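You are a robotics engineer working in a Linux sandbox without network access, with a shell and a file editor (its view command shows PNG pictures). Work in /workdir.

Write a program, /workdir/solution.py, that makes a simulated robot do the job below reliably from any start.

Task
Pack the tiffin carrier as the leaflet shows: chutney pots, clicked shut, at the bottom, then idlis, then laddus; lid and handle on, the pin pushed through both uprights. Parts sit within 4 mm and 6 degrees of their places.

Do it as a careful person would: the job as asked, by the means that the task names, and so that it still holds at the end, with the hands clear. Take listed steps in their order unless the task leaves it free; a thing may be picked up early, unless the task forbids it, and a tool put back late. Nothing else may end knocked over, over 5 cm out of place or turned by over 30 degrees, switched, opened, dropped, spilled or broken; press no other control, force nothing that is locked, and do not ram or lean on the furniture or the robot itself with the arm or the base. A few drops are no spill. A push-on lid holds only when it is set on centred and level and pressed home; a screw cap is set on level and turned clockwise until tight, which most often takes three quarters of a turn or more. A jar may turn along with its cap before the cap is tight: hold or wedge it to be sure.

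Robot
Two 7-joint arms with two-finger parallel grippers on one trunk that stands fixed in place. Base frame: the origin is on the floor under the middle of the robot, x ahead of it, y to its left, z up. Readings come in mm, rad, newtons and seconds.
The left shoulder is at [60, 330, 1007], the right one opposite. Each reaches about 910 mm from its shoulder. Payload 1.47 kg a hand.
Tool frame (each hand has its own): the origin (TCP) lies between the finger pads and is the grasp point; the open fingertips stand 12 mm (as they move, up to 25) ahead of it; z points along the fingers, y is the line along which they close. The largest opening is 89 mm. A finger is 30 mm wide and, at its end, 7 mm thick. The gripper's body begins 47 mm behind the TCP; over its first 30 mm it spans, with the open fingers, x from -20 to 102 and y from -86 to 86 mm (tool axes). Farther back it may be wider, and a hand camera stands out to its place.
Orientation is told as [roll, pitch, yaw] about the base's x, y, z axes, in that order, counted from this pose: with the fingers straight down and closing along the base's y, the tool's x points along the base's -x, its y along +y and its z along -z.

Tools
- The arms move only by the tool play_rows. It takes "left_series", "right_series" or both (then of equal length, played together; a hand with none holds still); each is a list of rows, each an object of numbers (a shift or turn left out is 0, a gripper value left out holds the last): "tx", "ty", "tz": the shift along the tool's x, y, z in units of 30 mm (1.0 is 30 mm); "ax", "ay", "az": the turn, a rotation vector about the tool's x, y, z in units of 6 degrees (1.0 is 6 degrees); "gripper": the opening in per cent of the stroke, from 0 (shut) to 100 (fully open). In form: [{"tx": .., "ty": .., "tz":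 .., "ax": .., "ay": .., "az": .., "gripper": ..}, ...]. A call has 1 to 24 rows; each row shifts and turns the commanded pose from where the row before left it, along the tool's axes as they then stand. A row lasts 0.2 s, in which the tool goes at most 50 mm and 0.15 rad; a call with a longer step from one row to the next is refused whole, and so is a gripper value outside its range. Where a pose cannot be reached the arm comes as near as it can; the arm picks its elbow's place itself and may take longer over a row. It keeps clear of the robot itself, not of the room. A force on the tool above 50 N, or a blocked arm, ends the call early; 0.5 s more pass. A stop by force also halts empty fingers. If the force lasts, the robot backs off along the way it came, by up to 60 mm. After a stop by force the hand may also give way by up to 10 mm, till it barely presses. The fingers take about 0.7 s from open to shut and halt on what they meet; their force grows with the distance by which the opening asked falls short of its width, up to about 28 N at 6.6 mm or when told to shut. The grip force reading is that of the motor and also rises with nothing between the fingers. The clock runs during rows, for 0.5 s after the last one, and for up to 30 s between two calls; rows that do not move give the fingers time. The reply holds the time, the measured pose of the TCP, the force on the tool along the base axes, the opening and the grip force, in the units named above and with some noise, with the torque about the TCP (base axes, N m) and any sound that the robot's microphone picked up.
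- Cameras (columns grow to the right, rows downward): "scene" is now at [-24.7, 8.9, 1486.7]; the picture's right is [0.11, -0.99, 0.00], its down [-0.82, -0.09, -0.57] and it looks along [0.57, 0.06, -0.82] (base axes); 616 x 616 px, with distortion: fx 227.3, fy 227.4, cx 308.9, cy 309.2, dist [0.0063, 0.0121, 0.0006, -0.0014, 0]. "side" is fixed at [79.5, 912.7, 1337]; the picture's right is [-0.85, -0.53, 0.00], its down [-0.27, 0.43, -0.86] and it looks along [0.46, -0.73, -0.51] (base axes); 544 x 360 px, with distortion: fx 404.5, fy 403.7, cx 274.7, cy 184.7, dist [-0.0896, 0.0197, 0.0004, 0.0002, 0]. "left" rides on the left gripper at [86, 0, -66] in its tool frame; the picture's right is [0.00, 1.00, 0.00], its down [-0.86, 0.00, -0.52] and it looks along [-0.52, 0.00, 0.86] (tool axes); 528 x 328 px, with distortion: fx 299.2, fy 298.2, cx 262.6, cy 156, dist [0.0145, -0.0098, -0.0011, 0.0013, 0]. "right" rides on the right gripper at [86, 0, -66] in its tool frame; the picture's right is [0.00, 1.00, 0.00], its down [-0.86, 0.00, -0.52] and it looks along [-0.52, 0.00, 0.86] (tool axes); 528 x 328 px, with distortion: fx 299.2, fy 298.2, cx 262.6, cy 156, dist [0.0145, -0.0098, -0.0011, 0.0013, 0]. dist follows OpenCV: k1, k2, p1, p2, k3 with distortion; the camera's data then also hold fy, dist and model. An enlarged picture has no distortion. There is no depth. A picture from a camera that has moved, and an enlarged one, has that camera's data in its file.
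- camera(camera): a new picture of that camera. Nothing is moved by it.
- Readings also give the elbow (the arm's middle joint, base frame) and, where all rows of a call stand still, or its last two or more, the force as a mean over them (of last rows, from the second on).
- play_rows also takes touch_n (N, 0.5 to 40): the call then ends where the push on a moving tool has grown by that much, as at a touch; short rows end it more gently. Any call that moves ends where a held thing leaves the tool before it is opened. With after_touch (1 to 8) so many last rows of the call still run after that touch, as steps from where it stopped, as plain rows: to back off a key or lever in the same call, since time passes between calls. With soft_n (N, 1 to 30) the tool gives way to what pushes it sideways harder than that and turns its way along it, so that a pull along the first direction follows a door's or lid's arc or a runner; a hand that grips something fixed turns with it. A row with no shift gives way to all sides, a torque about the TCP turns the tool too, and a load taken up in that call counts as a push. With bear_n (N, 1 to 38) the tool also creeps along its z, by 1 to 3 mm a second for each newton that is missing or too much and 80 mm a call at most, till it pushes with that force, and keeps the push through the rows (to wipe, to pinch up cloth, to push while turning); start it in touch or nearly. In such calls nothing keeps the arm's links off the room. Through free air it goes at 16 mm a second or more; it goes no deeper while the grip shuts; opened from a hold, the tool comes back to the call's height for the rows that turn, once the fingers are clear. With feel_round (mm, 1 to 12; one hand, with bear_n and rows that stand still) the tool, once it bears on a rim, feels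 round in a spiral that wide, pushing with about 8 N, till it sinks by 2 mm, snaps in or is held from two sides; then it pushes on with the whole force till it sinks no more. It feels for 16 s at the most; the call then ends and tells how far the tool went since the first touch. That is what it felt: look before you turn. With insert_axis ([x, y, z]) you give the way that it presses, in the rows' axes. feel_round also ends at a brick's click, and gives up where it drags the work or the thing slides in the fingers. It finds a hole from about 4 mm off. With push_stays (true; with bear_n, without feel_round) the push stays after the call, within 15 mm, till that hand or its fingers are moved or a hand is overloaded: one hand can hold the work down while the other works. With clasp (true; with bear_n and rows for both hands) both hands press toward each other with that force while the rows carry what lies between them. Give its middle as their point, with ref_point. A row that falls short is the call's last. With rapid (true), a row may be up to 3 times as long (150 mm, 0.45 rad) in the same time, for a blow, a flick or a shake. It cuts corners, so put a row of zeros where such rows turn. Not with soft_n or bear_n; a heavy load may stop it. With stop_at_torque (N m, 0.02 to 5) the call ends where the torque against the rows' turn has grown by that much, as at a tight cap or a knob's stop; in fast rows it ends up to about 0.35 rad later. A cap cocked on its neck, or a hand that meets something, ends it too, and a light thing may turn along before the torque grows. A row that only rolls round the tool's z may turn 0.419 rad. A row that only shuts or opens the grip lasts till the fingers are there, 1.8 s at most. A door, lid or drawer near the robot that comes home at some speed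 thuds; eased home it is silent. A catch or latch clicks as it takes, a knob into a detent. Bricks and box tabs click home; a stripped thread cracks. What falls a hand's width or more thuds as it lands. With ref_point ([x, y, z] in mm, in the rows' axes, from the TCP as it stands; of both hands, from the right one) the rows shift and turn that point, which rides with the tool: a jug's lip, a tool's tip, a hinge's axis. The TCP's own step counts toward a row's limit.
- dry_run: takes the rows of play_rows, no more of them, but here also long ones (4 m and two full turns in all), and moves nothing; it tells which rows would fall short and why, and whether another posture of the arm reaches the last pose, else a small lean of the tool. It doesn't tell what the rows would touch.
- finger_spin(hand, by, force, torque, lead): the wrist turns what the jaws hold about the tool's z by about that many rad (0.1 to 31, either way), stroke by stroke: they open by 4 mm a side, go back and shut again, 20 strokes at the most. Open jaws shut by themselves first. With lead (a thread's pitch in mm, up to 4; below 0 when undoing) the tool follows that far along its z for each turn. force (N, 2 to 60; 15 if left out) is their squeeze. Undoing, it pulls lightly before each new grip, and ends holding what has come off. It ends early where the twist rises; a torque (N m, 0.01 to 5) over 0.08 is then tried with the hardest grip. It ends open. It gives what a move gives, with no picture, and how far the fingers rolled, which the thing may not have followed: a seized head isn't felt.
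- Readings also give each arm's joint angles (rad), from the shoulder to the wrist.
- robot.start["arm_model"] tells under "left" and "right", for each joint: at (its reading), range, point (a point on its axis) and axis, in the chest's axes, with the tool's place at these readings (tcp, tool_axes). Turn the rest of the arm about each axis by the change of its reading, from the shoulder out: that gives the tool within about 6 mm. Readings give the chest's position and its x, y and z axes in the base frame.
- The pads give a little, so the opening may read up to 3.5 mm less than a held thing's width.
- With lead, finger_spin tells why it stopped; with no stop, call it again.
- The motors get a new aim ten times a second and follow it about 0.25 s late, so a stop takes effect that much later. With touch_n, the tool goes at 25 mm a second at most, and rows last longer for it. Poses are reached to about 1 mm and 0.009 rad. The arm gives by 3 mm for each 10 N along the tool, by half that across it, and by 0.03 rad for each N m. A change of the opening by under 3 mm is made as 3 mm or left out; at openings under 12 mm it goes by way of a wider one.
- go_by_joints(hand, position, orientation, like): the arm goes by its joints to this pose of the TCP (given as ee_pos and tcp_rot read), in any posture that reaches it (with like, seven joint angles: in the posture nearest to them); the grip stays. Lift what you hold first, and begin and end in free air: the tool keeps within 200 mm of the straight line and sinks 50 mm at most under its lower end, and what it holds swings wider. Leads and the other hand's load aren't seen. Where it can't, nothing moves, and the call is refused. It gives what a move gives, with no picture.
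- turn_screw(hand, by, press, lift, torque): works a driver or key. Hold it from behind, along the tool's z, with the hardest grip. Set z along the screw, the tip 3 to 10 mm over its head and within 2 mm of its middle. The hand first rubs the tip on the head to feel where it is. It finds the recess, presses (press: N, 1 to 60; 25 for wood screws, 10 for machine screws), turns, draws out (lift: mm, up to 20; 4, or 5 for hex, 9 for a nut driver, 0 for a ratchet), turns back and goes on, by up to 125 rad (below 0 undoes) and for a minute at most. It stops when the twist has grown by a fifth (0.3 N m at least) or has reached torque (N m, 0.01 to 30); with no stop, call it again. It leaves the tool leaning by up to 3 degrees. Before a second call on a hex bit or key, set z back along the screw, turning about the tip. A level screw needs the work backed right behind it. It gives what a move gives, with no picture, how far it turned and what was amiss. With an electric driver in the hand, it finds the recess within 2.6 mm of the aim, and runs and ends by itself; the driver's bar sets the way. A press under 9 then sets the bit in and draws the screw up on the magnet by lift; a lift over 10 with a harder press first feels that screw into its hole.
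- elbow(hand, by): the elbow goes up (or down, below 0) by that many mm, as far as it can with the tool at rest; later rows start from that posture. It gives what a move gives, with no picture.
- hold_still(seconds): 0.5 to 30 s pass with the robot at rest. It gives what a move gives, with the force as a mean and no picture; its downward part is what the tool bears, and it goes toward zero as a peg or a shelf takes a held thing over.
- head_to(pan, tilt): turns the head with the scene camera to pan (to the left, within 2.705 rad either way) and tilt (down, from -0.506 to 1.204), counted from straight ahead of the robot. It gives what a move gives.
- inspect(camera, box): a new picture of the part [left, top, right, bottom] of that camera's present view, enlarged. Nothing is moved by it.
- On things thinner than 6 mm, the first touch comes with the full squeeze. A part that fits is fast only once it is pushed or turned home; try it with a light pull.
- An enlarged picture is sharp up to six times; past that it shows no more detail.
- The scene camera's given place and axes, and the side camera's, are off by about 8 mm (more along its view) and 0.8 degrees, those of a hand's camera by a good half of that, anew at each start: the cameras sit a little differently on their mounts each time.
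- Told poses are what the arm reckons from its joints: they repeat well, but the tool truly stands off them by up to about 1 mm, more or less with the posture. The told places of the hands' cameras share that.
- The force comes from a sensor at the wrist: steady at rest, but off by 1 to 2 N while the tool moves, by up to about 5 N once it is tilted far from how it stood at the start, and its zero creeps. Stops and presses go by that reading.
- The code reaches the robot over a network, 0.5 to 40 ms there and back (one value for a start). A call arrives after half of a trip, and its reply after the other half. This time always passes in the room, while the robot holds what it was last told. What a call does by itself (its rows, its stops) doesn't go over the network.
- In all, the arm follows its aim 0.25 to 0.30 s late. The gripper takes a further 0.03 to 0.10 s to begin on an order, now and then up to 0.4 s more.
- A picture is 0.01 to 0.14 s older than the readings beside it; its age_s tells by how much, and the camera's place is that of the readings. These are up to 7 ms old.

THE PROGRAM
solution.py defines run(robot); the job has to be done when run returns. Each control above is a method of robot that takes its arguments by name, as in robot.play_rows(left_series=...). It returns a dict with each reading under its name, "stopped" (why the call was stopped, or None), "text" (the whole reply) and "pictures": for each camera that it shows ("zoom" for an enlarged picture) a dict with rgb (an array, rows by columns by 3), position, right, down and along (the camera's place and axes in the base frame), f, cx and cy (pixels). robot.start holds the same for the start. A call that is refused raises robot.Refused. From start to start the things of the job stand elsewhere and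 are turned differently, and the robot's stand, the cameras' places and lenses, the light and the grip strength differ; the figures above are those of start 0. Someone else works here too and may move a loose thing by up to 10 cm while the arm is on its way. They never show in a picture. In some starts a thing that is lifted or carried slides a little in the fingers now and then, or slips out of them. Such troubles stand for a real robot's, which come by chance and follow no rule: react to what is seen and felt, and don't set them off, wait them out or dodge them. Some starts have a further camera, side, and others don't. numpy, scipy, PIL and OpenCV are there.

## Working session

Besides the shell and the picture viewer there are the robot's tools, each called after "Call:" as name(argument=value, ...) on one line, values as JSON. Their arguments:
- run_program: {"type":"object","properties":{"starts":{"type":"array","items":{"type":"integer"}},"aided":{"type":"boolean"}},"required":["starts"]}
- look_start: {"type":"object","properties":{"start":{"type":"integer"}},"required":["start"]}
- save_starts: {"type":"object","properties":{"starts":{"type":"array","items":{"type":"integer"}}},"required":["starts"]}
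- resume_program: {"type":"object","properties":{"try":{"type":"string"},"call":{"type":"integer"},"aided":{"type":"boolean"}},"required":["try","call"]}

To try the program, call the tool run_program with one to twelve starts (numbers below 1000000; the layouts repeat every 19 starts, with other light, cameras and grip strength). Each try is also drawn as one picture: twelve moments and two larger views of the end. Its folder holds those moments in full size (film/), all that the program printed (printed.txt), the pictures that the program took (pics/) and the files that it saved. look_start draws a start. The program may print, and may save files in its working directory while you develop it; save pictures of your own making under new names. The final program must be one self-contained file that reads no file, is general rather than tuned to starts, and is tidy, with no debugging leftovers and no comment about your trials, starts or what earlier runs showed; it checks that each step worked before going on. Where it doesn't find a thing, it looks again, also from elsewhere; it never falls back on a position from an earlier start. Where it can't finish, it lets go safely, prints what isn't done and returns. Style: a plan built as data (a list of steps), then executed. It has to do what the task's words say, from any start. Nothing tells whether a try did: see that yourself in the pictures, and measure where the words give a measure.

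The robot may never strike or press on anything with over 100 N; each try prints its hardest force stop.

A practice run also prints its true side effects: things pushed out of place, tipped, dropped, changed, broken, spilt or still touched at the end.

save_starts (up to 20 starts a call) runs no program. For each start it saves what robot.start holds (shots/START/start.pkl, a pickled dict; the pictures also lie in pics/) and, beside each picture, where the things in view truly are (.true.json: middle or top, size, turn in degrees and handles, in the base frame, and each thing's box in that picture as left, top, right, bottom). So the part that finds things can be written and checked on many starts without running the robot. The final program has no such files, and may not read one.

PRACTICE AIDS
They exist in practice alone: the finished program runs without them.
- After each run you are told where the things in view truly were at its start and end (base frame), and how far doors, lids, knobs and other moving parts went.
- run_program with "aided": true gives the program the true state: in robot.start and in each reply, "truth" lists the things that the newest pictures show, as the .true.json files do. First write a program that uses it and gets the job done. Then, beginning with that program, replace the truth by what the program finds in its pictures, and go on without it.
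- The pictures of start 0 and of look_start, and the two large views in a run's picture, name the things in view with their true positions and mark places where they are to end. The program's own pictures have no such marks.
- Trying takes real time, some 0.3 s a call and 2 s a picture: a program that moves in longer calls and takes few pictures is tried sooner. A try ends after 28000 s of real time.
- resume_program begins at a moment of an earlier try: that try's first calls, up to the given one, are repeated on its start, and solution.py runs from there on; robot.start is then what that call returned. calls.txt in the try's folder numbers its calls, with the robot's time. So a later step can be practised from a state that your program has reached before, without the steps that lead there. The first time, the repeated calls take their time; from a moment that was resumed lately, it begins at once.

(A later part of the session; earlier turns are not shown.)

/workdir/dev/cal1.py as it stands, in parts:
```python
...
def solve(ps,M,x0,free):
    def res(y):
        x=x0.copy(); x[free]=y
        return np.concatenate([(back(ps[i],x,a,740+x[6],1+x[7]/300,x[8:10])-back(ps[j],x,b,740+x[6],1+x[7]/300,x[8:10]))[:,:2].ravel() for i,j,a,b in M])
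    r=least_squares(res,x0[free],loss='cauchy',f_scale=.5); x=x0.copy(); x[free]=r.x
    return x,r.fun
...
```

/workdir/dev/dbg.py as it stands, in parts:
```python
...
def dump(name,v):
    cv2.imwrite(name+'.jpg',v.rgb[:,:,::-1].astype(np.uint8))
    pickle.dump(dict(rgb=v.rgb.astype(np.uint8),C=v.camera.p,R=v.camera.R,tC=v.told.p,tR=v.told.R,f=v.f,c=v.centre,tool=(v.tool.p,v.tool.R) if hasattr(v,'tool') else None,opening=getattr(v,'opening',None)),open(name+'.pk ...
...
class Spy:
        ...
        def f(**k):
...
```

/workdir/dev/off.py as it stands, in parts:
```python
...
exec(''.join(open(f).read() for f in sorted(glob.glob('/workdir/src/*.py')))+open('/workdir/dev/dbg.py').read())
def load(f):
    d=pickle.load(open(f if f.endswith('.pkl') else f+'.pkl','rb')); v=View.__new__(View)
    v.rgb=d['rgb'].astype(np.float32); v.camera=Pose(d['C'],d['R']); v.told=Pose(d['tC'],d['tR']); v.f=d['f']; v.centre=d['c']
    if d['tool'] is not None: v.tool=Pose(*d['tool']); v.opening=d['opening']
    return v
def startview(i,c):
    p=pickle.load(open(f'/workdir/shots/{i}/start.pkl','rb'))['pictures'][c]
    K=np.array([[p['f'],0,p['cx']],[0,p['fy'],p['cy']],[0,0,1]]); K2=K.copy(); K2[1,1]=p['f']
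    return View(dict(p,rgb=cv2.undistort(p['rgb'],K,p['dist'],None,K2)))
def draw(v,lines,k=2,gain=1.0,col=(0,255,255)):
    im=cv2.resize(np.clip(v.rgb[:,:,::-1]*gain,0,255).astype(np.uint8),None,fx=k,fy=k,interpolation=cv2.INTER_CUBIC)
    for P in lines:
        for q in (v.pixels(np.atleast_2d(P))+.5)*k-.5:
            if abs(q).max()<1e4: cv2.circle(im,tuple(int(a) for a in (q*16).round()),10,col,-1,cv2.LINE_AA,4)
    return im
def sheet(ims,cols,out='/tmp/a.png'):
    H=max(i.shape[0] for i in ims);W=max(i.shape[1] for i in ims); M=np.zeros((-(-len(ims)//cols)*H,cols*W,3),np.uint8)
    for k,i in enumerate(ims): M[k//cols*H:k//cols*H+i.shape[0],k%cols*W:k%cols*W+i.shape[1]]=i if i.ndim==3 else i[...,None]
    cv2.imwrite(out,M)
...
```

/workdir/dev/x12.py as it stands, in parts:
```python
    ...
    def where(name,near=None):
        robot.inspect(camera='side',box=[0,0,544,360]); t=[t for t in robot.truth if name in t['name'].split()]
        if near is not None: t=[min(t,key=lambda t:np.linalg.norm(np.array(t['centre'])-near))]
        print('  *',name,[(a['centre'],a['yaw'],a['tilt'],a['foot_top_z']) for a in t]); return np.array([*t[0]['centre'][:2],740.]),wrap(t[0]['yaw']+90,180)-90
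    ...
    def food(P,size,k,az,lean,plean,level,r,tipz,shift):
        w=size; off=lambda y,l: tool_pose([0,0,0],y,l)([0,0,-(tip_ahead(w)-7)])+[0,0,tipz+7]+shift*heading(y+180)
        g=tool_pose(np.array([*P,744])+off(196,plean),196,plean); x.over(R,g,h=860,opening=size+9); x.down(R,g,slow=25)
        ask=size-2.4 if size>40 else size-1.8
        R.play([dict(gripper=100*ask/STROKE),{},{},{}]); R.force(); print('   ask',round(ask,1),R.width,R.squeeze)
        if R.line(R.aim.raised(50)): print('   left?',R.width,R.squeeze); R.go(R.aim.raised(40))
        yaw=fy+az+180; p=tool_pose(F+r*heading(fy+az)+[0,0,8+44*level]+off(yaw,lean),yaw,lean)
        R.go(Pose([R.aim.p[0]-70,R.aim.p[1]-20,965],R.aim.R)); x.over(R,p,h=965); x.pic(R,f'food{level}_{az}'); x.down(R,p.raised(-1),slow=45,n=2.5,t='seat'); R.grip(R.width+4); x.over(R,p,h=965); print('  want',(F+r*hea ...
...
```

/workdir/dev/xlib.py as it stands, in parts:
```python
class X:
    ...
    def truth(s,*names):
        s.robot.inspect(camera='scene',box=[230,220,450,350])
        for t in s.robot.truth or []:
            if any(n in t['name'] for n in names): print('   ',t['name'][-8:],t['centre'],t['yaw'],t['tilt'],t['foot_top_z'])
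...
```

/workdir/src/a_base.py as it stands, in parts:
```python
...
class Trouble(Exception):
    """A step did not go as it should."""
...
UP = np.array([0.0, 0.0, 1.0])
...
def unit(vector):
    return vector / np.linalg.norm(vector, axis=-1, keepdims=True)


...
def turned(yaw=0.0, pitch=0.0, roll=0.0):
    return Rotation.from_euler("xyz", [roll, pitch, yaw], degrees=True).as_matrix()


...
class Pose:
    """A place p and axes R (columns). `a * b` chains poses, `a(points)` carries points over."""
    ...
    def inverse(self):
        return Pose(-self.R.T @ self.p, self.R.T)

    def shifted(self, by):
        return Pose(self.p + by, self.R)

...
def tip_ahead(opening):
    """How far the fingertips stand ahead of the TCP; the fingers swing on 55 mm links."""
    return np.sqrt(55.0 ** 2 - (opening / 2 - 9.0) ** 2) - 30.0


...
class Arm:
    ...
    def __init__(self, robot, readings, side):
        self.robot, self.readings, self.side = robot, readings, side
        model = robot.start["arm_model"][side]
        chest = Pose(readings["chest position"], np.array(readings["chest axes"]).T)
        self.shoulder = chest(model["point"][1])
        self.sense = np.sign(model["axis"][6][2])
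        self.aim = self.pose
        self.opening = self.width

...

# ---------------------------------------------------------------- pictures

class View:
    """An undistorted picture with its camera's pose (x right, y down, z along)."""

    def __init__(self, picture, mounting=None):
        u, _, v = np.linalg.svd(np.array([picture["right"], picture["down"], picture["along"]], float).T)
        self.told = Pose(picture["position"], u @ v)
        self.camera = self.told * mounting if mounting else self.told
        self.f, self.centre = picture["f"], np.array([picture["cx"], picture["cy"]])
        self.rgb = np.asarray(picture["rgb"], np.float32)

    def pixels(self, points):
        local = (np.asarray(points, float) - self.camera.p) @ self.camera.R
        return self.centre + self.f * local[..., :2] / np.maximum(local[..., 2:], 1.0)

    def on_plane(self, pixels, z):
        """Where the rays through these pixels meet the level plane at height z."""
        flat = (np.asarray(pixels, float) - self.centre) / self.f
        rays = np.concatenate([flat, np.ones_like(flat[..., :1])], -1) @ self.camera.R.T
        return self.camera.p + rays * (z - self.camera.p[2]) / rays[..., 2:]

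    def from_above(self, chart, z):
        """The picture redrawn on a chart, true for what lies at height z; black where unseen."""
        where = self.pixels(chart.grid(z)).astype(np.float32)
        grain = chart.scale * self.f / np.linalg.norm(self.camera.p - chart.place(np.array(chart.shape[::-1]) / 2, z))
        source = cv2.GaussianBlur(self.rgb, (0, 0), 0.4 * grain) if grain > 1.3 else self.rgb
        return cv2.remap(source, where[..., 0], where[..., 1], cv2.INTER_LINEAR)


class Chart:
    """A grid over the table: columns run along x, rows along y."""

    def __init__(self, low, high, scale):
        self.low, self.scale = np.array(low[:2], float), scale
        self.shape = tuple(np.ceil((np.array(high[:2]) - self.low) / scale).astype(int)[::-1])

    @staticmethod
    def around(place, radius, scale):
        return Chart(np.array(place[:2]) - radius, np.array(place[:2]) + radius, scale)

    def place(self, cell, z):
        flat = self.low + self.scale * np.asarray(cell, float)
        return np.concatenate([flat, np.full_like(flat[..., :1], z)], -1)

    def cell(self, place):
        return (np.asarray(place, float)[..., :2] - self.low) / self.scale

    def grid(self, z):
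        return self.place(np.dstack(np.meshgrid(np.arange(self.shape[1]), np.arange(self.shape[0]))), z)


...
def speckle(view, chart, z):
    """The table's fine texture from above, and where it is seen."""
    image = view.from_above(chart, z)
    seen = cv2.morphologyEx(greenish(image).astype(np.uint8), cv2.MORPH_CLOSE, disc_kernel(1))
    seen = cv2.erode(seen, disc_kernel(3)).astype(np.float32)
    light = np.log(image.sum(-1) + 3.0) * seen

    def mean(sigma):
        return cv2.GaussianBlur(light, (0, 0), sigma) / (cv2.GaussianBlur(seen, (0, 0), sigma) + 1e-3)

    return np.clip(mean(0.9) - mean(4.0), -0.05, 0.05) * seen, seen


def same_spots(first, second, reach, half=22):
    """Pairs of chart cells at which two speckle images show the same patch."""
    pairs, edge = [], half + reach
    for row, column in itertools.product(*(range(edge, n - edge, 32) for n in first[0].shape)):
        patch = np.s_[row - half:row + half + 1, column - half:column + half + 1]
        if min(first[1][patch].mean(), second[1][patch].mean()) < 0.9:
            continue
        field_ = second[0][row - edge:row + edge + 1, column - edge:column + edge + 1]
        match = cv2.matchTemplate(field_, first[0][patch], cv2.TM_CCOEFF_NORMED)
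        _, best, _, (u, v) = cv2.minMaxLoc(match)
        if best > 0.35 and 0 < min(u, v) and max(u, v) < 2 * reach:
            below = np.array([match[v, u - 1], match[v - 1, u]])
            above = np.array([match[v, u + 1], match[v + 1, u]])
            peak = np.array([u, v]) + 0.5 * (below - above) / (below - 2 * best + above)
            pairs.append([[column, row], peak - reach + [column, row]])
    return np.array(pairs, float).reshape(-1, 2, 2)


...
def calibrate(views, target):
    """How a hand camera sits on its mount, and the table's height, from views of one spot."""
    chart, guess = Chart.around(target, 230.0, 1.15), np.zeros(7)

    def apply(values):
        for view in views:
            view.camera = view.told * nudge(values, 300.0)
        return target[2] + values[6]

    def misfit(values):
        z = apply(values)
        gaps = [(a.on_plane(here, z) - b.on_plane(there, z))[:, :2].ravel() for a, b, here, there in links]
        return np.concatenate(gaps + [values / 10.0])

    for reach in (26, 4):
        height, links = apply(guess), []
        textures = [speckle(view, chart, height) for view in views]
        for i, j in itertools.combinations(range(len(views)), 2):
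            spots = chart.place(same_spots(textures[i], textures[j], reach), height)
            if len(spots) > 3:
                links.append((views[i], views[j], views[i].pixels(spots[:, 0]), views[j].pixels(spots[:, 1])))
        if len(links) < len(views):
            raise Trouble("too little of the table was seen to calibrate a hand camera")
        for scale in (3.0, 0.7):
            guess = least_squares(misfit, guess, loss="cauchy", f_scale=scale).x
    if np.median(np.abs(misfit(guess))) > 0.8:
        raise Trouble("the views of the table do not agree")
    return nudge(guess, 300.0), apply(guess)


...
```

View /tmp/c.png

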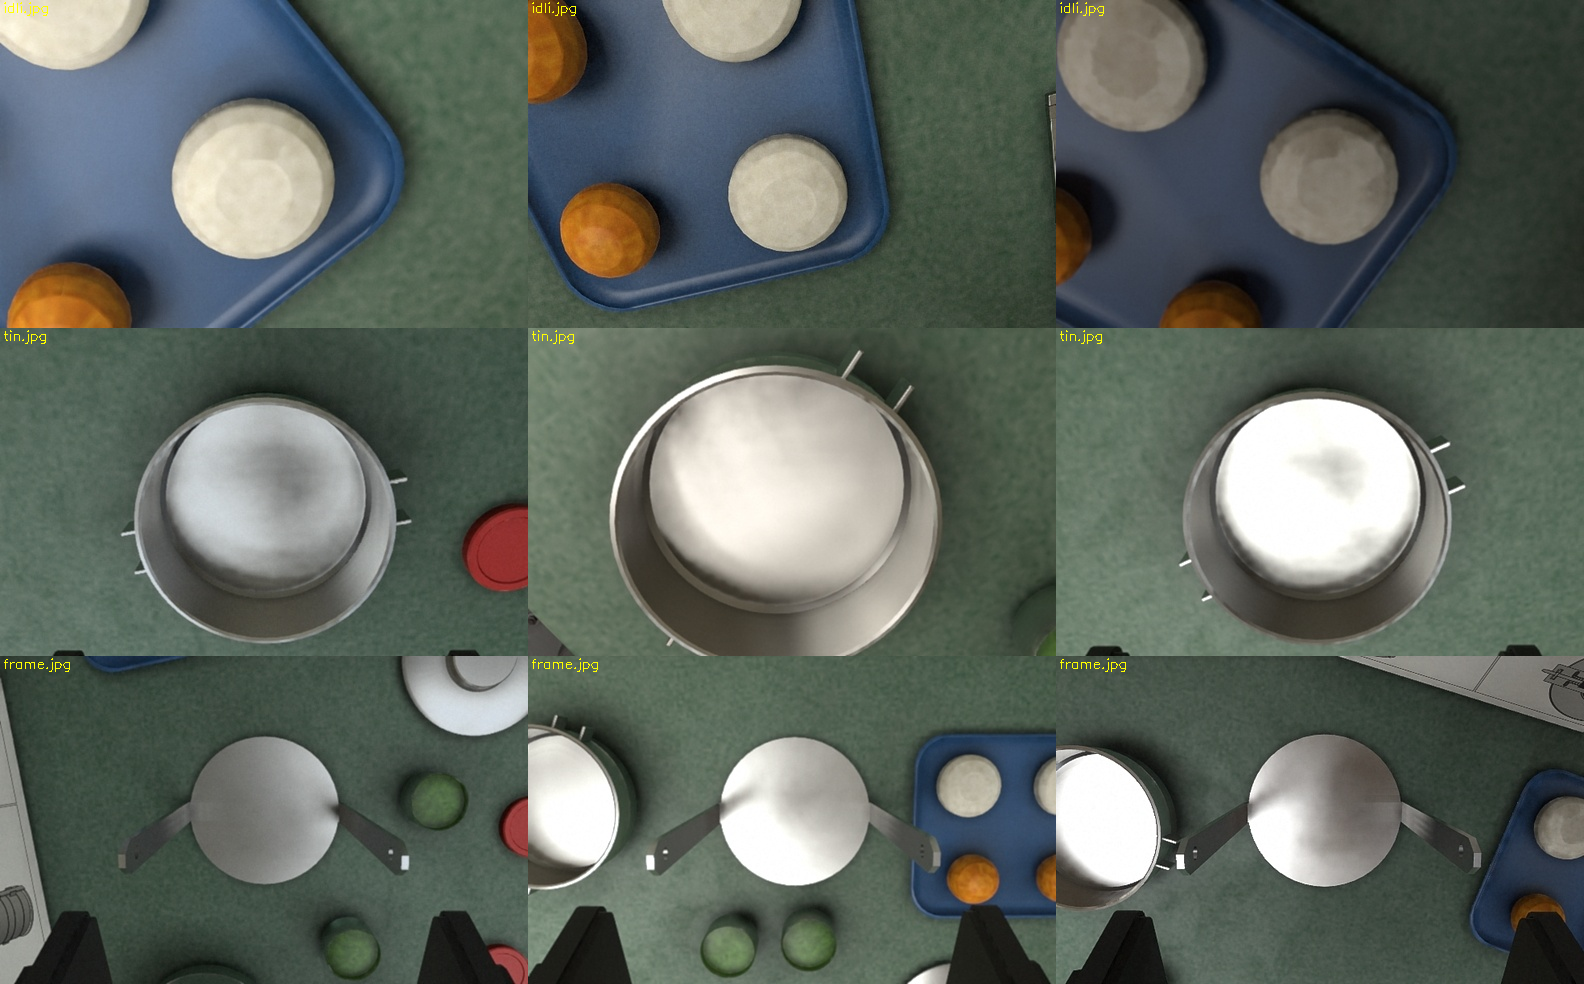

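```bash
cd /workdir; python3 - <<'E'
s=open('src/a_base.py').read()
i=s.index('# ---------------------------------------------------------------- pictures')
open('dev/old_pictures.py','w').write(s[i:])
open('src/a_base.py','w').write(s[:i])
E
cat > src/b_shapes.py <<'E'
# ---------------------------------------------------------------- the parts

TIN_OUTER, TIN_INNER, TIN_HEIGHT, TIN_FLOOR, TIN_PITCH = 58.8, 55.7, 48.0, 4.0, 44.0
FRAME_DISC, FRAME_FLOOR, FRAME_HEIGHT = 60.0, 4.0, 180.0
UPRIGHT, UPRIGHT_THICKNESS, HOLE_HEIGHT = 62.0, 3.0, 162.5
POT_RADIUS, POT_HEIGHT, CAP_RADIUS, CAP_HEIGHT = 22.0, 30.0, 24.8, 8.0
LID_RADIUS, KNOB_RADIUS, LID_HEIGHT = 58.5, 24.0, 19.0
BAR_HEIGHT, BAR_RADIUS = 50.0, 9.2
PIN_KNOB, PIN_TIP = 12.5, 161.5                # along the pin from the middle of its knob
FOOD = {"idli": np.array([24.0, 23.0, 11.0]), "laddu": np.array([19.0, 18.0, 17.0])}
TRAY = np.array([121.0, 76.0, 12.0])
LEAFLET = np.array([150.0, 211.0, 260.0])      # how far it leans back, half its width, its height


def stroke(*corners, weight=1.0, spacing=1.5):
    """Outline samples along straight lines; each row is a point, a direction and a weight."""
    rows = []
    for a, b in itertools.pairwise(np.array(corners, float)):
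        length = np.linalg.norm(b - a)
        count = max(1, int(round(length / spacing)))
        points = a + np.outer((np.arange(count) + 0.5) / count, b - a)
        rows.append(np.column_stack([points, np.tile([*(b - a) / length, weight * length / count], (count, 1))]))
    return np.vstack(rows)


def circle(radius, z, spacing=2.0):
    angles = np.linspace(0, 2 * np.pi, max(12, int(2 * np.pi * radius / spacing)), endpoint=False)
    return np.column_stack([radius * np.cos(angles), radius * np.sin(angles), np.full_like(angles, z)])


def ring(radius, z, weight=1.0):
    points = circle(radius, z)
    return np.column_stack([points, np.cross(UP, points) / radius, np.full(len(points), 2.0 * weight)])


def facing(samples, eye, sign=1):
    """The samples on that side of a round thing which faces the eye (or, with sign -1, faces away)."""
    flat = samples[:, :2]
    return samples[sign * np.sum(flat * (eye[:2] - flat), 1) > 0]


def beside_drum(samples, eye, radius, top):
    """The samples that an upright drum about the origin does not hide."""
    points = samples[:, :3]
    way = (eye - points)[:, :2] * np.clip((top - points[:, 2:]) / np.maximum(eye[2] - points[:, 2:], 1e-3), 0, 1)
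    along = np.clip(-np.sum(points[:, :2] * way, 1) / (np.sum(way ** 2, 1) + 1e-9), 0, 1)
    return samples[(np.linalg.norm(points[:, :2] + along[:, None] * way, axis=1) > radius) | (points[:, 2] > top)]


def through_mouth(samples, eye, radius, top):
    """The samples that are seen through the round mouth of a vessel."""
    points = samples[:, :3]
    crossing = points + (eye - points) * (top - points[:, 2:]) / (eye[2] - points[:, 2:])
    return samples[np.linalg.norm(crossing[:, :2], axis=1) < radius]


def contour(cloud, eye, weight=1.0):
    """The silhouette of a convex solid."""
    ahead = unit(cloud.mean(0) - eye)
    right = unit(np.cross(ahead, np.eye(3)[np.abs(ahead).argmin()]))
    rays = cloud - eye
    flat = 1e3 * np.column_stack([rays @ right, rays @ np.cross(ahead, right)]) / (rays @ ahead)[:, None]
    order = cv2.convexHull(flat.astype(np.float32), returnPoints=False).ravel()
    return stroke(*cloud[np.append(order, order[0])], weight=weight)


def slab(corners, thickness, eye, weight=1.0):
    """The visible edges of a convex plate; thickness is the vector from one face to the other."""
    front, thickness = np.array(corners, float), np.array(thickness, float)
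    edges = np.roll(front, -1, 0) - front
    outward = np.cross(edges, thickness)
    outward *= np.sign(np.sum(outward * (front - front.mean(0)), 1))[:, None]
    side_seen = np.sum(outward * (eye - front), 1) > 0
    rows = []
    for face, normal in ((front, -thickness), (front + thickness, thickness)):
        face_seen = normal @ (eye - face[0]) > 0
        rows += [stroke(a, a + edge, weight=weight) for a, edge, seen in zip(face, edges, side_seen) if seen or face_seen]
    return np.vstack(rows + [stroke(a, a + thickness, weight=weight)
                             for a, seen in zip(front, side_seen | np.roll(side_seen, 1)) if seen])


def drum(radius, bottom, top, spacing=4.0):
    """Points on the wall of an upright drum."""
    return np.vstack([circle(radius, z, spacing) for z in np.linspace(bottom, top, int((top - bottom) / spacing) + 2)])


def roller(radius, first, last, z=0.0):
    """Points on the wall of a drum that lies along x."""
    return drum(radius, first, last, 2.5)[:, ::-1] + z * UP


def block(low, high, spacing=4.0):
    """Points that fill a box."""
    axes = [np.linspace(a, b, int(abs(b - a) / spacing) + 2) for a, b in zip(low, high)]
    return np.stack(np.meshgrid(*axes), -1).reshape(-1, 3)


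def bun(half_size, fullness):
    """Points on a round piece of food."""
    levels = [circle(1.0, np.sin(a), 0.17) * [np.cos(a) ** fullness, np.cos(a) ** fullness, 1]
              for a in np.linspace(-1.5, 1.5, 19)]
    return np.vstack(levels) * half_size + half_size[2] * UP


def rounded_rectangle(half_x, half_y, radius, z):
    angles = np.radians(np.arange(7.5, 360, 15))
    arcs = np.column_stack([np.cos(angles), np.sin(angles)])
    flat = np.sign(arcs) * [half_x - radius, half_y - radius] + radius * arcs
    return np.column_stack([flat, np.full(len(flat), z)])


def rim_outline(_eye):
    return np.vstack([ring(TIN_OUTER, TIN_HEIGHT), ring(TIN_INNER, TIN_HEIGHT, 0.5)])


def lug_outline(eye):
    plates = [slab([[sx * 58.5, y, 24], [sx * 67, y, 24], [sx * 67, y, 40], [sx * 58.5, y, 40]], [0, 1.6, 0], eye)
              for sx in (-1, 1) for y in (-11.0, 9.4)]
    samples = beside_drum(np.vstack(plates), eye, TIN_OUTER, TIN_HEIGHT)
    return samples[(samples[:, 2] > 39.9) | (np.abs(samples[:, 0]) > 66.9)]


def tin_outline(eye):
    floor = through_mouth(ring(55.5, TIN_FLOOR, 0.2), eye, TIN_INNER, TIN_HEIGHT)
    return np.vstack([rim_outline(eye), floor, lug_outline(eye)])


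def upright_outline(eye, above=FRAME_FLOOR):
    """The frame's two uprights, from that height up."""
    profile = [(-8, above), (8, above), (8, 173), (3, FRAME_HEIGHT), (-3, FRAME_HEIGHT), (-8, 173)]
    samples = np.vstack([slab([[x - UPRIGHT_THICKNESS / 2, y, z] for y, z in profile], [UPRIGHT_THICKNESS, 0, 0], eye)
                         for x in (-UPRIGHT, UPRIGHT)])
    samples[:, 6] *= np.where(samples[:, 2] > 172.0, 2.0, 0.35)
    return samples[samples[:, 2] > above + 0.1]


def frame_outline(eye):
    return np.vstack([ring(FRAME_DISC, FRAME_FLOOR), upright_outline(eye)])


def pot_outline(eye):
    wall = contour(SOLIDS["pot"][0], eye, 0.5)
    chutney = through_mouth(ring(20.5, 27.0, 0.5), eye, 20.5, POT_HEIGHT)
    return np.vstack([ring(POT_RADIUS, POT_HEIGHT), wall[wall[:, 2] < POT_HEIGHT - 0.1], chutney])


def lid_outline(eye):
    edge = beside_drum(ring(LID_RADIUS, 6.0), eye, KNOB_RADIUS, LID_HEIGHT)
    return np.vstack([edge, ring(KNOB_RADIUS, LID_HEIGHT), facing(ring(KNOB_RADIUS, 10.5, 0.5), eye)])


def plate_outline(_eye):
    """The top of the handle's plate with its two slots."""
    def oblong(x0, x1, y, weight):
        return stroke(*[[x, side * y, 3.0] for x, side in ((x0, -1), (x1, -1), (x1, 1), (x0, 1), (x0, -1))], weight=weight)

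    return np.vstack([oblong(-69, 69, 15, 1.0), oblong(59.4, 64.6, 9, 1.5), oblong(-64.6, -59.4, 9, 1.5)])


def handle_outline(eye):
    return np.vstack([plate_outline(eye), contour(SOLIDS["handle"][1], eye)])


def shaft_outline(eye):
    samples = contour(np.vstack([roller(2.5, PIN_KNOB, PIN_TIP - 5), roller(0.9, PIN_TIP - 0.1, PIN_TIP)]), eye)
    return samples[samples[:, 0] > PIN_KNOB + 4]


def pin_outline(eye):
    return np.vstack([contour(SOLIDS["pin"][0], eye, 2.0), shaft_outline(eye)])


def tray_outline(_eye):
    corners = rounded_rectangle(*TRAY[:2], 18.0, TRAY[2])
    return stroke(*corners, corners[0], spacing=3.0)


def leaflet_outline(_eye):
    back, side, top = LEAFLET
    return stroke([back / 3, -side, top / 3], [0, -side, 0], [0, side, 0], [back / 3, side, top / 3], spacing=4.0)


def silhouette(kind):
    return lambda eye: contour(SOLIDS[kind][0], eye)


SOLIDS = {
    "frame": [drum(FRAME_DISC, 0, FRAME_FLOOR)]
    + [block([x - 1.5, -8, 0], [x + 1.5, 8, FRAME_HEIGHT]) for x in (-UPRIGHT, UPRIGHT)],
    "tin": [np.vstack([drum(TIN_OUTER, 0, TIN_HEIGHT), drum(TIN_INNER, 20, TIN_HEIGHT, 3.0)])]
    + [block([x, -11, 24], [x + 8, 11, 40]) for x in (-67, 59)],
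    "pot": [drum(POT_RADIUS, 0, POT_HEIGHT, 2.5)],
    "cap": [drum(CAP_RADIUS, 0, CAP_HEIGHT, 2.5)],
    "idli": [bun(FOOD["idli"], 0.6)],
    "laddu": [bun(FOOD["laddu"], 1.0)],
    "lid": [np.vstack([drum(LID_RADIUS, 0, 6), circle(42, 9, 5)]), drum(KNOB_RADIUS, 10, LID_HEIGHT)],
    "handle": [block([-69, -15, 0], [69, 15, 3]), roller(BAR_RADIUS, -30, 30, BAR_HEIGHT)]
    + [block([x - 2, -12, 3], [x + 2, 12, BAR_HEIGHT]) for x in (-44, 44)],
    "pin": [roller(8.0, -PIN_KNOB, PIN_KNOB), roller(2.5, PIN_KNOB, PIN_TIP)],
    "tray": [tray_outline(None)[:, :3]],
    "leaflet": [block([0, -1, 0], [1, 1, 0], 0.04) @ [LEAFLET * [1, 0, 1], LEAFLET * [0, 1, 0], [0, 0, 0]]],
}
OUTLINES = {
    "frame": frame_outline, "tin": tin_outline, "pot": pot_outline, "cap": silhouette("cap"),
    "idli": silhouette("idli"), "laddu": silhouette("laddu"), "lid": lid_outline, "handle": handle_outline,
    "pin": pin_outline, "tray": tray_outline, "leaflet": leaflet_outline,
}


def finger_boxes(opening):
    """The moving parts of the gripper in the tool frame, each as its lowest and highest corner."""
    half, tip = opening / 2, tip_ahead(opening)
    parts = [(16, half, half + 6.5, tip - 40, tip - 2.5), (13.5, half, half + 6.5, tip - 3, tip),
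             (8, half, half + 14, tip - 40, tip - 7), (14, half - 4, half + 17, tip - 56, tip - 38),
             (10, half, half + 28, tip - 66, tip - 52), (6, half, half + 46, tip - 84, tip - 62)]
    return np.array([[[-x, min(side * y0, side * y1), z0], [x, max(side * y0, side * y1), z1]]
                     for x, y0, y1, z0, z1 in parts for side in (-1, 1)])


def finger_outline(opening):
    """The silhouette of the two fingertips, as their own camera sees it."""
    half, tip = opening / 2, tip_ahead(opening)

    def plate(half_x, radius, end, y0, y1):
        flat = rounded_rectangle(half_x, 30.0, radius, 0.0)
        return np.vstack([np.column_stack([flat[:, 0], np.full(len(flat), y), flat[:, 1] + end - 30]) for y in (y0, y1)])

    def outline(eye):
        rows = []
        for side in (-1, 1):
            rubber = contour(plate(15.0, 3.0, tip - 1, side * half, side * (half + 1.5)), eye)
            metal = contour(plate(16.0, 4.0, tip, side * (half + 1.5), side * (half + 6.5)), eye)
            rows.append(rubber[(np.abs(rubber[:, 1]) < half + 0.1) & (rubber[:, 2] > tip - 25)])
            rows.append(metal[(np.abs(metal[:, 1]) > half + 1.6) & (metal[:, 2] > tip - 14)])
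        return np.vstack(rows)

    return outline


E
cat > src/c_sight.py <<'E'
# ---------------------------------------------------------------- pictures

def sample(image, spots):
    """The image's values at these pixels, interpolated; 0 outside of it."""
    flat = np.asarray(spots, np.float32).reshape(-1, 2)
    rows = -(-len(flat) // 1024)
    padded = np.resize(flat, (rows, 1024, 2))
    values = cv2.remap(image, padded[..., 0], padded[..., 1], cv2.INTER_LINEAR)
    return values.reshape(rows * 1024, -1)[:len(flat)].reshape(spots.shape[:-1] + image.shape[2:])


def edge_tensor(rgb, sigma):
    """Per pixel, how the colour changes along x, along both and along y, in units of the picture's grain."""
    smooth = cv2.GaussianBlur(np.log(rgb + 12.0), (0, 0), sigma)
    dx, dy = cv2.Sobel(smooth, -1, 1, 0), cv2.Sobel(smooth, -1, 0, 1)
    tensor = np.dstack([(a * b).sum(-1) for a, b in ((dx, dx), (dx, dy), (dy, dy))])
    energy = (tensor[..., 0] + tensor[..., 2])[rgb.max(-1) > 0]
    return tensor / np.float32(max(np.median(energy), 0.004 / sigma ** 2))


def chroma(rgb):
    """Logarithms of red against green, of blue against green, and of green."""
    light = np.log(cv2.GaussianBlur(rgb, (0, 0), 1.0) + 4.0)
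    return np.dstack([light[..., 0] - light[..., 1], light[..., 2] - light[..., 1], light[..., 1]])


def table_colour(pictures):
    """The commonest greenish colour in these pictures: the table's, as their camera shows it."""
    colours = np.vstack([chroma(rgb)[::3, ::3].reshape(-1, 3) for rgb in pictures])
    colours = colours[(colours[:, 0] < -0.02) & (np.abs(colours[:, 1] + 0.2) < 0.3) & (colours[:, 2] > 3.3)]
    counts, *edges = np.histogram2d(colours[:, 0], colours[:, 1], 100, [[-0.8, 0.2]] * 2)
    peak = np.unravel_index(cv2.GaussianBlur(counts, (0, 0), 2.0).argmax(), counts.shape)
    middle = [edge[index] for edge, index in zip(edges, peak)]
    return np.median(colours[np.linalg.norm(colours[:, :2] - middle, axis=1) < 0.08], 0)


COLOURS = {                                    # tests on the chroma, counted from the table's
    "table": lambda r, b, g: (np.abs(r) < 0.095) & (np.abs(b) < 0.13) & (g > -1.2),
    "cap": lambda r, b, g: (r > 0.75) & (b > -0.2),
    "laddu": lambda r, b, g: (r > 0.36) & (b < -0.4),
    "pot": lambda r, b, g: (r < 0.07) & (b + r < -0.17) & (b < -0.1),
    "tray": lambda r, b, g: (b > 0.25) & (b - r > 0.25),
    "idli": lambda r, b, g: (np.abs(r - 0.22) < 0.13) & (np.abs(b - 0.05) < 0.15) & (g > -0.1),
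    "black": lambda r, b, g: (np.abs(r - 0.2) < 0.12) & (np.abs(b - 0.14) < 0.15) & (g < -0.2),
}


class View:
    """An undistorted picture with its camera's pose (x right, y down, z along)."""

    def __init__(self, picture, mounting=None, table=None):
        u, _, v = np.linalg.svd(np.array([picture["right"], picture["down"], picture["along"]], float).T)
        self.told = Pose(picture["position"], u @ v)
        self.camera = self.told * mounting if mounting else self.told
        self.f, self.centre = picture["f"], np.array([picture["cx"], picture["cy"]])
        self.rgb = np.asarray(picture["rgb"], np.float32)
        self.table, self.tool, self.opening = table, None, None
        self.clear = np.zeros(self.rgb.shape[:2], np.uint8)
        self.clear[3:-3, 3:-3] = 1
        self.tensors = {}

    def pixels(self, points):
        local = (np.asarray(points, float) - self.camera.p) @ self.camera.R
        return self.centre + self.f * local[..., :2] / np.maximum(local[..., 2:], 1.0)

    def grain(self, place):
        """How many mm a pixel covers at that place."""
        return max((place - self.camera.p) @ self.camera.R[:, 2], 30.0) / self.f

    def on_plane(self, pixels, z):
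        """Where the rays through these pixels meet the level plane at height z."""
        flat = (np.asarray(pixels, float) - self.centre) / self.f
        rays = np.concatenate([flat, np.ones_like(flat[..., :1])], -1) @ self.camera.R.T
        return self.camera.p + rays * (z - self.camera.p[2]) / rays[..., 2:]

    def from_above(self, chart, z, image=None):
        """The picture redrawn on a chart, true for what lies at height z; black where unseen."""
        image = self.rgb if image is None else image.astype(np.float32)
        fineness = chart.scale / self.grain(chart.place(np.array(chart.shape[::-1]) / 2, z))
        image = cv2.GaussianBlur(image, (0, 0), 0.4 * fineness) if fineness > 1.3 else image
        return sample(image, self.pixels(chart.grid(z)))

    def coloured(self, name):
        return COLOURS[name](*np.moveaxis(chroma(self.rgb) - self.table, -1, 0)) & (self.clear > 0)

    def hide(self, solids, margin=1.0):
        """Leaves out what these convex solids cover, and a margin round them."""
        for cloud in solids:
            hull = cv2.convexHull(np.clip(self.pixels(cloud), -5000, 5000).astype(np.int32))
            cv2.fillConvexPoly(self.clear, hull, 0)
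            cv2.polylines(self.clear, [hull], True, 0, 1 + int(2 * margin / self.grain(cloud.mean(0))))

    def shows(self, points):
        return sample(self.clear, self.pixels(points)) > 0

    def contrast(self, spots, normals, sigma):
        """How strongly an edge runs through these pixels, across these directions."""
        if sigma not in self.tensors:
            self.tensors[sigma] = edge_tensor(self.rgb, sigma)
        xx, xy, yy = np.moveaxis(sample(self.tensors[sigma], spots), -1, 0)
        across = np.maximum(xx * normals[..., 0] ** 2 + 2 * xy * normals.prod(-1) + yy * normals[..., 1] ** 2, 0)
        along = np.maximum(xx + yy - across, 0)
        return np.maximum(np.sqrt(across) - 0.8 * np.sqrt(along), 0)

    def trace(self, points, directions):
        """Pixels of outline samples, and the unit normals there."""
        spots = self.pixels(points)
        ahead = self.pixels(points + 0.05 * directions) - spots + 1e-9
        return spots, unit(ahead[..., ::-1] * [1, -1])


class Chart:
    """A grid over the table: columns run along x, rows along y."""

    def __init__(self, low, high, scale):
        self.low, self.scale = np.array(low[:2], float), scale
        self.shape = tuple(np.ceil((np.array(high[:2]) - self.low) / scale).astype(int)[::-1])

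    @staticmethod
    def around(place, radius, scale):
        return Chart(np.array(place[:2]) - radius, np.array(place[:2]) + radius, scale)

    def place(self, cell, z):
        flat = self.low + self.scale * np.asarray(cell, float)
        return np.concatenate([flat, np.full_like(flat[..., :1], z)], -1)

    def grid(self, z):
        return self.place(np.dstack(np.meshgrid(np.arange(self.shape[1]), np.arange(self.shape[0]))), z)


def disc_kernel(radius):
    size = 2 * int(round(radius)) + 1
    return cv2.getStructuringElement(cv2.MORPH_ELLIPSE, (size, size))


# ---------------------------------------------------------------- fitting outlines

ON_TABLE = (20, 20, 0, 0, 0, 10)               # how freely a fit may shift (mm) and turn (degrees)
UNTURNED = (20, 20, 0, 0, 0, 0)


def search(view, outline, pose, shifts=((0, 0, 0),), yaws=(0,), step=2.0):
    """The shifted and turned pose at which an outline lies on the most edges."""
    sigma = min((1.0, 1.6, 2.5, 4.0, 6.5), key=lambda s: abs(s - 0.55 * step / view.grain(pose.p)))
    shifts, best = np.array(shifts, float), (-1.0, pose)
    for yaw in yaws:
        start = Pose(pose.p, pose.R @ turned(yaw))
        samples = outline(start.inverse()(view.camera.p))
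        samples = samples[::1 + len(samples) // 200]
        points = start(samples[:, :3])
        spots = view.pixels(points + shifts[:, None])
        normals = view.trace(points, samples[:, 3:6] @ start.R.T)[1]
        found = np.where(sample(view.clear, spots) > 0, np.tanh(view.contrast(spots, normals, sigma) / 3.0), 0.15)
        scores = found @ samples[:, 6] / (samples[:, 6].sum() + 1e-6)
        if scores.max() > best[0]:
            best = (scores.max(), start.shifted(shifts[scores.argmax()]))
    return best[1]


def square(reach, step, axes=((1, 0, 0), (0, 1, 0))):
    """Shifts that cover a square, or as many dimensions as there are axes."""
    ticks = step * np.arange(-round(reach / step), round(reach / step) + 1)
    return np.array(list(itertools.product(ticks, repeat=len(axes)))) @ np.array(axes, float)


def nearest_edges(view, samples, pose, reach):
    """For each outline sample: its pixel, its normal, how far off the edge lies, and how clear that edge is."""
    spots, normals = view.trace(pose(samples[:, :3]), samples[:, 3:6] @ pose.R.T)
    offsets = np.arange(-np.ceil(reach) - 0.5, np.ceil(reach) + 0.6, 0.5)
    profile = view.contrast(spots[:, None] + offsets[:, None] * normals[:, None], normals[:, None], 1.0)
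    before, here, after = profile[:, :-2], profile[:, 1:-1], profile[:, 2:]
    peaks = np.where((here > before) & (here >= after), np.tanh(here / 3.0) ** 2, 0.0)
    pick = (np.arange(len(spots)), (peaks * (1 + 0.1 * np.log1p(here)) / (1 + (offsets[1:-1] / reach) ** 2 * 2)).argmax(1))
    fine = 0.25 * (before[pick] - after[pick]) / np.minimum(before[pick] - 2 * here[pick] + after[pick], -1e-6)
    return spots, normals, offsets[1:-1][pick[1]] + np.clip(fine, -0.25, 0.25), peaks[pick]


def fit(views, outline, pose, freedom, reach=2.5, leeway=0.6):
    """Draws an outline onto the nearest edges in these views. Freedom is told in the pose's own axes.

    Returns the pose, the share of the outline in view that lies on edges, and the share that is in view.
    """
    free = np.flatnonzero(freedom)
    spread, values = np.array(freedom, float)[free], np.zeros(len(free))

    def moved(change):
        full = np.zeros(6)
        full[free] = change
        return pose * Pose(full[:3], Rotation.from_rotvec(full[3:], degrees=True).as_matrix())

    for span in (reach, reach, reach / 2, leeway, leeway, leeway):
        now, tally = moved(values), np.zeros(3)
        probes = [moved(values + 0.05 * axis) for axis in np.eye(len(free))]
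        normal_matrix, pull = np.diag(spread ** -2.0), -values / spread ** 2
        for view in views:
            samples = outline(now.inverse()(view.camera.p))
            tally[2] += samples[:, 6].sum()
            samples = samples[view.shows(now(samples[:, :3]))]
            if len(samples) == 0:
                continue
            grain = view.grain(now(samples[:, :3]).mean(0))
            width = max(span / grain, 1.0)
            spots, normals, offsets, clarity = nearest_edges(view, samples, now, 1.5 * width)
            slopes = np.column_stack([np.sum((view.pixels(p(samples[:, :3])) - spots) * normals, 1) / 0.05 for p in probes])
            weights = samples[:, 6] * clarity / (1 + (1.5 * offsets / width) ** 2) * grain ** 2 / 1.5
            normal_matrix += slopes.T @ (weights[:, None] * slopes)
            pull += slopes.T @ (weights * offsets)
            tally[:2] += [samples[:, 6] @ (clarity * (np.abs(offsets) <= width)), samples[:, 6].sum()]
        values = values + np.linalg.solve(normal_matrix, pull)
    return moved(values), tally[0] / (tally[1] + 1e-6), tally[1] / (tally[2] + 1e-6)


# ---------------------------------------------------------------- calibration

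def speckle(view, chart, z):
    """The table's fine texture from above, and where it is seen."""
    seen = (view.from_above(chart, z, view.coloured("table")) > 0.5).astype(np.uint8)
    seen = cv2.erode(cv2.morphologyEx(seen, cv2.MORPH_CLOSE, disc_kernel(1)), disc_kernel(3)).astype(np.float32)
    light = np.log(view.from_above(chart, z).sum(-1) + 3.0) * seen

    def mean(sigma):
        return cv2.GaussianBlur(light, (0, 0), sigma) / (cv2.GaussianBlur(seen, (0, 0), sigma) + 1e-3)

    return np.clip(mean(0.9) - mean(4.0), -0.05, 0.05) * seen, seen


def same_spots(first, second, reach, half=22):
    """Pairs of chart cells at which two speckle images show the same patch."""
    pairs, edge = [], half + reach
    for row, column in itertools.product(*(range(edge, n - edge, 32) for n in first[0].shape)):
        patch = np.s_[row - half:row + half + 1, column - half:column + half + 1]
        if min(first[1][patch].mean(), second[1][patch].mean()) < 0.9:
            continue
        surround = second[0][row - edge:row + edge + 1, column - edge:column + edge + 1]
        match = cv2.matchTemplate(surround, first[0][patch], cv2.TM_CCOEFF_NORMED)
        _, best, _, (u, v) = cv2.minMaxLoc(match)
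        if best > 0.35 and 0 < min(u, v) and max(u, v) < 2 * reach:
            below = np.array([match[v, u - 1], match[v - 1, u]])
            above = np.array([match[v, u + 1], match[v + 1, u]])
            peak = np.array([u, v]) + 0.5 * (below - above) / (below - 2 * best + above)
            pairs.append([[column, row], peak - reach + [column, row]])
    return np.array(pairs, float).reshape(-1, 2, 2)


def fingertips_seen(view, first_time):
    """The point between the fingertips, in the axes of the camera that shows them."""
    outline, pose = finger_outline(view.opening), view.tool
    if first_time:
        pose = search(view, outline, pose, square(12, 1.5, view.camera.R.T) * 1.0, step=1.5)
    pose, support, _ = fit([view], outline, pose, (20, 20, 20, 0, 0, 0), reach=1.5, leeway=0.3)
    if support < 0.5:
        raise Trouble("a hand camera does not show its fingers clearly")
    return view.camera.inverse()(pose([0, 0, tip_ahead(view.opening)]))


def calibrate(views, fingers, target):
    """How a hand camera sits on its mount, and the table's height.

    The view of the fingers fixes the camera's place; views of one spot from several sides fix its turn.
    """
    chart, guess = Chart.around(target, 230.0, 1.15), np.zeros(4)
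    truly = fingers.told.inverse()(fingers.tool([0, 0, tip_ahead(fingers.opening)]))

    def apply(values):
        turn = Rotation.from_rotvec(values[:3] / 300.0).as_matrix()
        mounting = Pose(truly - turn @ anchor, turn)
        for view in [*views, fingers]:
            view.camera = view.told * mounting
        return mounting, target[2] + values[3]

    def misfit(values):
        z = apply(values)[1]
        gaps = [(a.on_plane(here, z) - b.on_plane(there, z))[:, :2].ravel() for a, b, here, there in links]
        return np.concatenate(gaps + [values / 10.0])

    for reach in (20, 4):
        anchor = fingertips_seen(fingers, first_time=reach > 4)
        height, links = apply(guess)[1], []
        textures = [speckle(view, chart, height) for view in views]
        for i, j in itertools.combinations(range(len(views)), 2):
            spots = chart.place(same_spots(textures[i], textures[j], reach), height)
            if len(spots) > 3:
                links.append((views[i], views[j], views[i].pixels(spots[:, 0]), views[j].pixels(spots[:, 1])))
        if len(links) < len(views):
            raise Trouble("too little of the table was seen to calibrate a hand camera")
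        for scale in (3.0, 0.7):
            guess = least_squares(misfit, guess, loss="cauchy", f_scale=scale).x
    if np.median(np.abs(misfit(guess))) > 1.0:
        raise Trouble("the views of the table do not agree")
    return apply(guess)


E
python3 - <<'E'
s=open('/workdir/dev/off.py').read()
a=s.index('def load'); b=s.index('def startview')
s=s[:a]+'''def load(f):
    d=pickle.load(open(f if f.endswith('.pkl') else f+'.pkl','rb')); R=d['tR']
    v=View(dict(rgb=d['rgb'],position=d['tC'],right=R[:,0],down=R[:,1],along=R[:,2],f=d['f'],cx=d['c'][0],cy=d['c'][1])); v.camera=Pose(d['C'],d['R'])
    if d['tool'] is not None: v.tool=Pose(*d['tool']); v.opening=d['opening']
    v.table=d.get('table')
    if d.get('clear') is not None: v.clear=d['clear']
    return v
'''+s[b:]
s+='''
def show(v,items,k=1,gain=1.0):
    return draw(v,[p(o(p.inverse()(v.camera.p))[::2,:3]) for o,p in items],k,gain)
SETS=sorted(glob.glob('/workdir/runs/013_*'))+['/workdir/runs/012_start22']
import os
'''
open('/workdir/dev/off.py','w').write(s)
E
cat > /tmp/t.py <<'E'
exec(open('/workdir/dev/off.py').read())
np.set_printoptions(precision=2)
ims=[];cal={}
for d in SETS:
    T=pickle.load(open(d+'/truth.pkl','rb')); tx=min(530,np.mean([t["centre"][0] for t in T])-60)
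    for side,y in (('left',300),('right',-170)):
        if not os.path.exists(f'{d}/cal_{side}_6.pkl'): continue
        vs=[load(f'{d}/cal_{side}_{k}') for k in range(1,7)]; f=load(f'{d}/fin_{side}'); f.camera=f.told
        col=table_colour([v.rgb for v in vs])
        for v in vs: v.table=col
        t=time.time()
        try: m,z=calibrate(vs,f,np.array([tx,y,740]))
        except Trouble as e: print(d[-2:],side,e); continue
        cal[d,side]=(m.p,m.R,z,col)
        p,s,_=fit([f],finger_outline(f.opening),f.tool,(20,20,20,5,5,5),1.5,0.3); e=f.tool.inverse()*p
        print(d[-2:],side,m.p,Rotation.from_matrix(m.R).as_rotvec(degrees=True),'z %.1f'%z,'t %.1f'%(time.time()-t),'sup %.2f'%s,'free',e.p,Rotation.from_matrix(e.R).as_rotvec(degrees=True),f.opening)
        ims.append(show(f,[(finger_outline(f.opening),f.tool)],2,1.6)[130:])
pickle.dump(cal,open('/tmp/cal.pkl','wb')); sheet(ims[:4],2)
E
python3 /tmp/t.py; grep -h CAL runs/013*/printed.txt
```

```text
20 left [ 1.89 -0.92 -4.99] [-0.01 -0.01  0.32] z 739.5 t 1.3 sup 0.94 free [-0.1   0.09 -0.05] [0.02 0.36 0.41] 59.8
20 right [ 2.64 -0.93  1.09] [-0.01 -0.28  0.39] z 739.1 t 1.3 sup 0.98 free [-0.53  0.01 -0.11] [-0.25  0.95  0.5 ] 59.5
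23 left [-0.33 -1.55 -3.52] [ 0.2   0.39 -0.56] z 738.5 t 1.1 sup 0.95 free [-0.16 -0.02  0.02] [ 0.06  0.67 -0.34] 60.1
23 right [-4.61  2.39 -7.24] [-0.69 -0.4   0.05] z 738.9 t 1.3 sup 0.98 free [-0.16  0.07 -0.03] [ 0.28  0.33 -0.23] 60.1
25 left [0.46 4.95 1.14] [ 0.28  0.77 -0.61] z 737.3 t 1.4 sup 0.99 free [-0.36 -0.05 -0.11] [ 0.13  0.7  -0.63] 60.0
25 right [1.82 3.38 8.05] [-0.19 -0.01  0.52] z 738.0 t 1.1 sup 0.96 free [-0.24  0.02 -0.04] [-0.11  0.63  0.19] 60.0
27 left [-2.09  4.15  3.41] [ 0.13 -0.42  0.01] z 739.5 t 1.4 sup 0.98 free [-0.11  0.06  0.  ] [0.08 0.78 0.22] 60.0
27 right [-5.28 -1.74 -4.35] [ 0.28  0.19 -0.27] z 738.1 t 1.3 sup 0.99 free [-0.1   0.   -0.01] [ 0.12  0.26 -0.33] 60.0
30 left [-0.25 -2.45  1.71] [-0.07  0.05  0.31] z 739.4 t 1.5 sup 0.95 free [-0.1   0.01  0.02] [-0.06  0.72  0.34] 60.1
30 right [-0.03 -2.29 -8.87] [ 0.19 -0.03 -0.65] z 739.0 t 1.3 sup 0.96 free [-0.48 -0.09  0.01] [-0.02  1.1  -0.25] 60.1
32 left [-0.08  1.98 -7.83] [ 0.32 -0.26 -0.74] z 738.9 t 1.2 sup 0.95 free [-0.17 -0.    0.02] [ 0.06  0.8  -0.18] 60.0
32 right [ 3.77  3.83 -1.48] [ 0.23  0.46 -0.71] z 738.9 t 1.2 sup 0.99 free [-0.13 -0.06  0.02] [ 0.03  0.42 -0.4 ] 60.0
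34 left [ 1.18 -2.46 -6.13] [-0.29 -0.64  0.56] z 738.9 t 1.5 sup 0.96 free [-0.35 -0.   -0.11] [-0.17  0.62  0.68] 60.1
34 right [-1.98  7.92 -2.8 ] [ 0.07  0.25 -0.6 ] z 739.7 t 1.1 sup 0.98 free [-0.07 -0.02  0.01] [-0.01  0.42 -0.24] 60.1
35 left [-2.41  1.47 -3.82] [-0.48 -0.13 -0.17] z 740.0 t 1.2 sup 0.96 free [-0.18 -0.02  0.01] [ 0.09  0.74 -0.45] 59.8
36 left [3.57 1.27 3.2 ] [ 0.4  -0.64  0.47] z 739.4 t 1.5 sup 0.92 free [-0.03  0.06 -0.01] [0.03 0.04 0.42] 59.9
36 right [ 2.77  1.65 -2.84] [ 0.18  0.36 -0.15] z 738.7 t 1.3 sup 0.95 free [-0.22 -0.06  0.02] [ 0.06  0.78 -0.36] 59.9
22 left [ 2.46  5.53 -2.71] [ 0.25  0.05 -0.47] z 739.3 t 1.2 sup 0.99 free [-0.    0.11  0.03] [ 0.34 -0.28 -0.07] 59.8
22 right [-0.96 -0.79 -6.57] [ 0.08  0.05 -1.01] z 739.1 t 1.5 sup 0.97 free [-0.06 -0.07 -0.03] [ 0.01  0.11 -0.5 ] 59.8
CAL [ 1.1 -1.4  6.6] [-0.08, 0.1, 0.18] 739.3
CAL [  3.1  -3.2 -13.4] [-0.32, -0.33, 0.38] 739.1
CAL [ 1.3 -2.4 -4.7] [0.09, 0.15, -0.19] 738.3
CAL [ -6.4   2.1 -10.4] [-0.73, -0.14, -0.28] 738.8
CAL [ 3.8  2.1 10.3] [-0.12, 0.25, 0.28] 737.1
CAL [ 1.2  4.4 14.5] [-0.03, 0.09, 0.2] 738.1
CAL [-2.8  2.4 16.4] [-0.09, -0.3, -0.12] 739.2
CAL [-4.4 -3.3 -5.5] [0.07, 0.07, -0.12] 738.0
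CAL [-0.3 -3.4 -1. ] [-0.21, 0.05, 0.33] 739.4
CAL [ 0.6 -5.6 -9.1] [-0.28, -0.13, -0.64] 738.8
CAL [-0.1 -1.1  2.2] [-0.11, -0.26, -0.64] 738.6
CAL [ 4.1  4.1 -1.6] [0.27, 0.41, -0.69] 738.9
CAL [ 1.3 -3.5 -2.9] [-0.44, -0.66, 0.57] 738.7
CAL [-1.9  7.  -4. ] [-0.05, 0.24, -0.7] 739.4
    m,z=calibrate(vs,T); E.mounting[a.side]=m; print('CAL',m.p,Rotation.from_matrix(m.R).as_rotvec(degrees=True).round(2).tolist(),round(z,1))
CAL [ 4.1 -0.2  8.1] [0.2, -0.73, 0.72] 739.3
CAL [ 5.2 -0.3  0.5] [-0.1, 0.0, 0.23] 738.6
```

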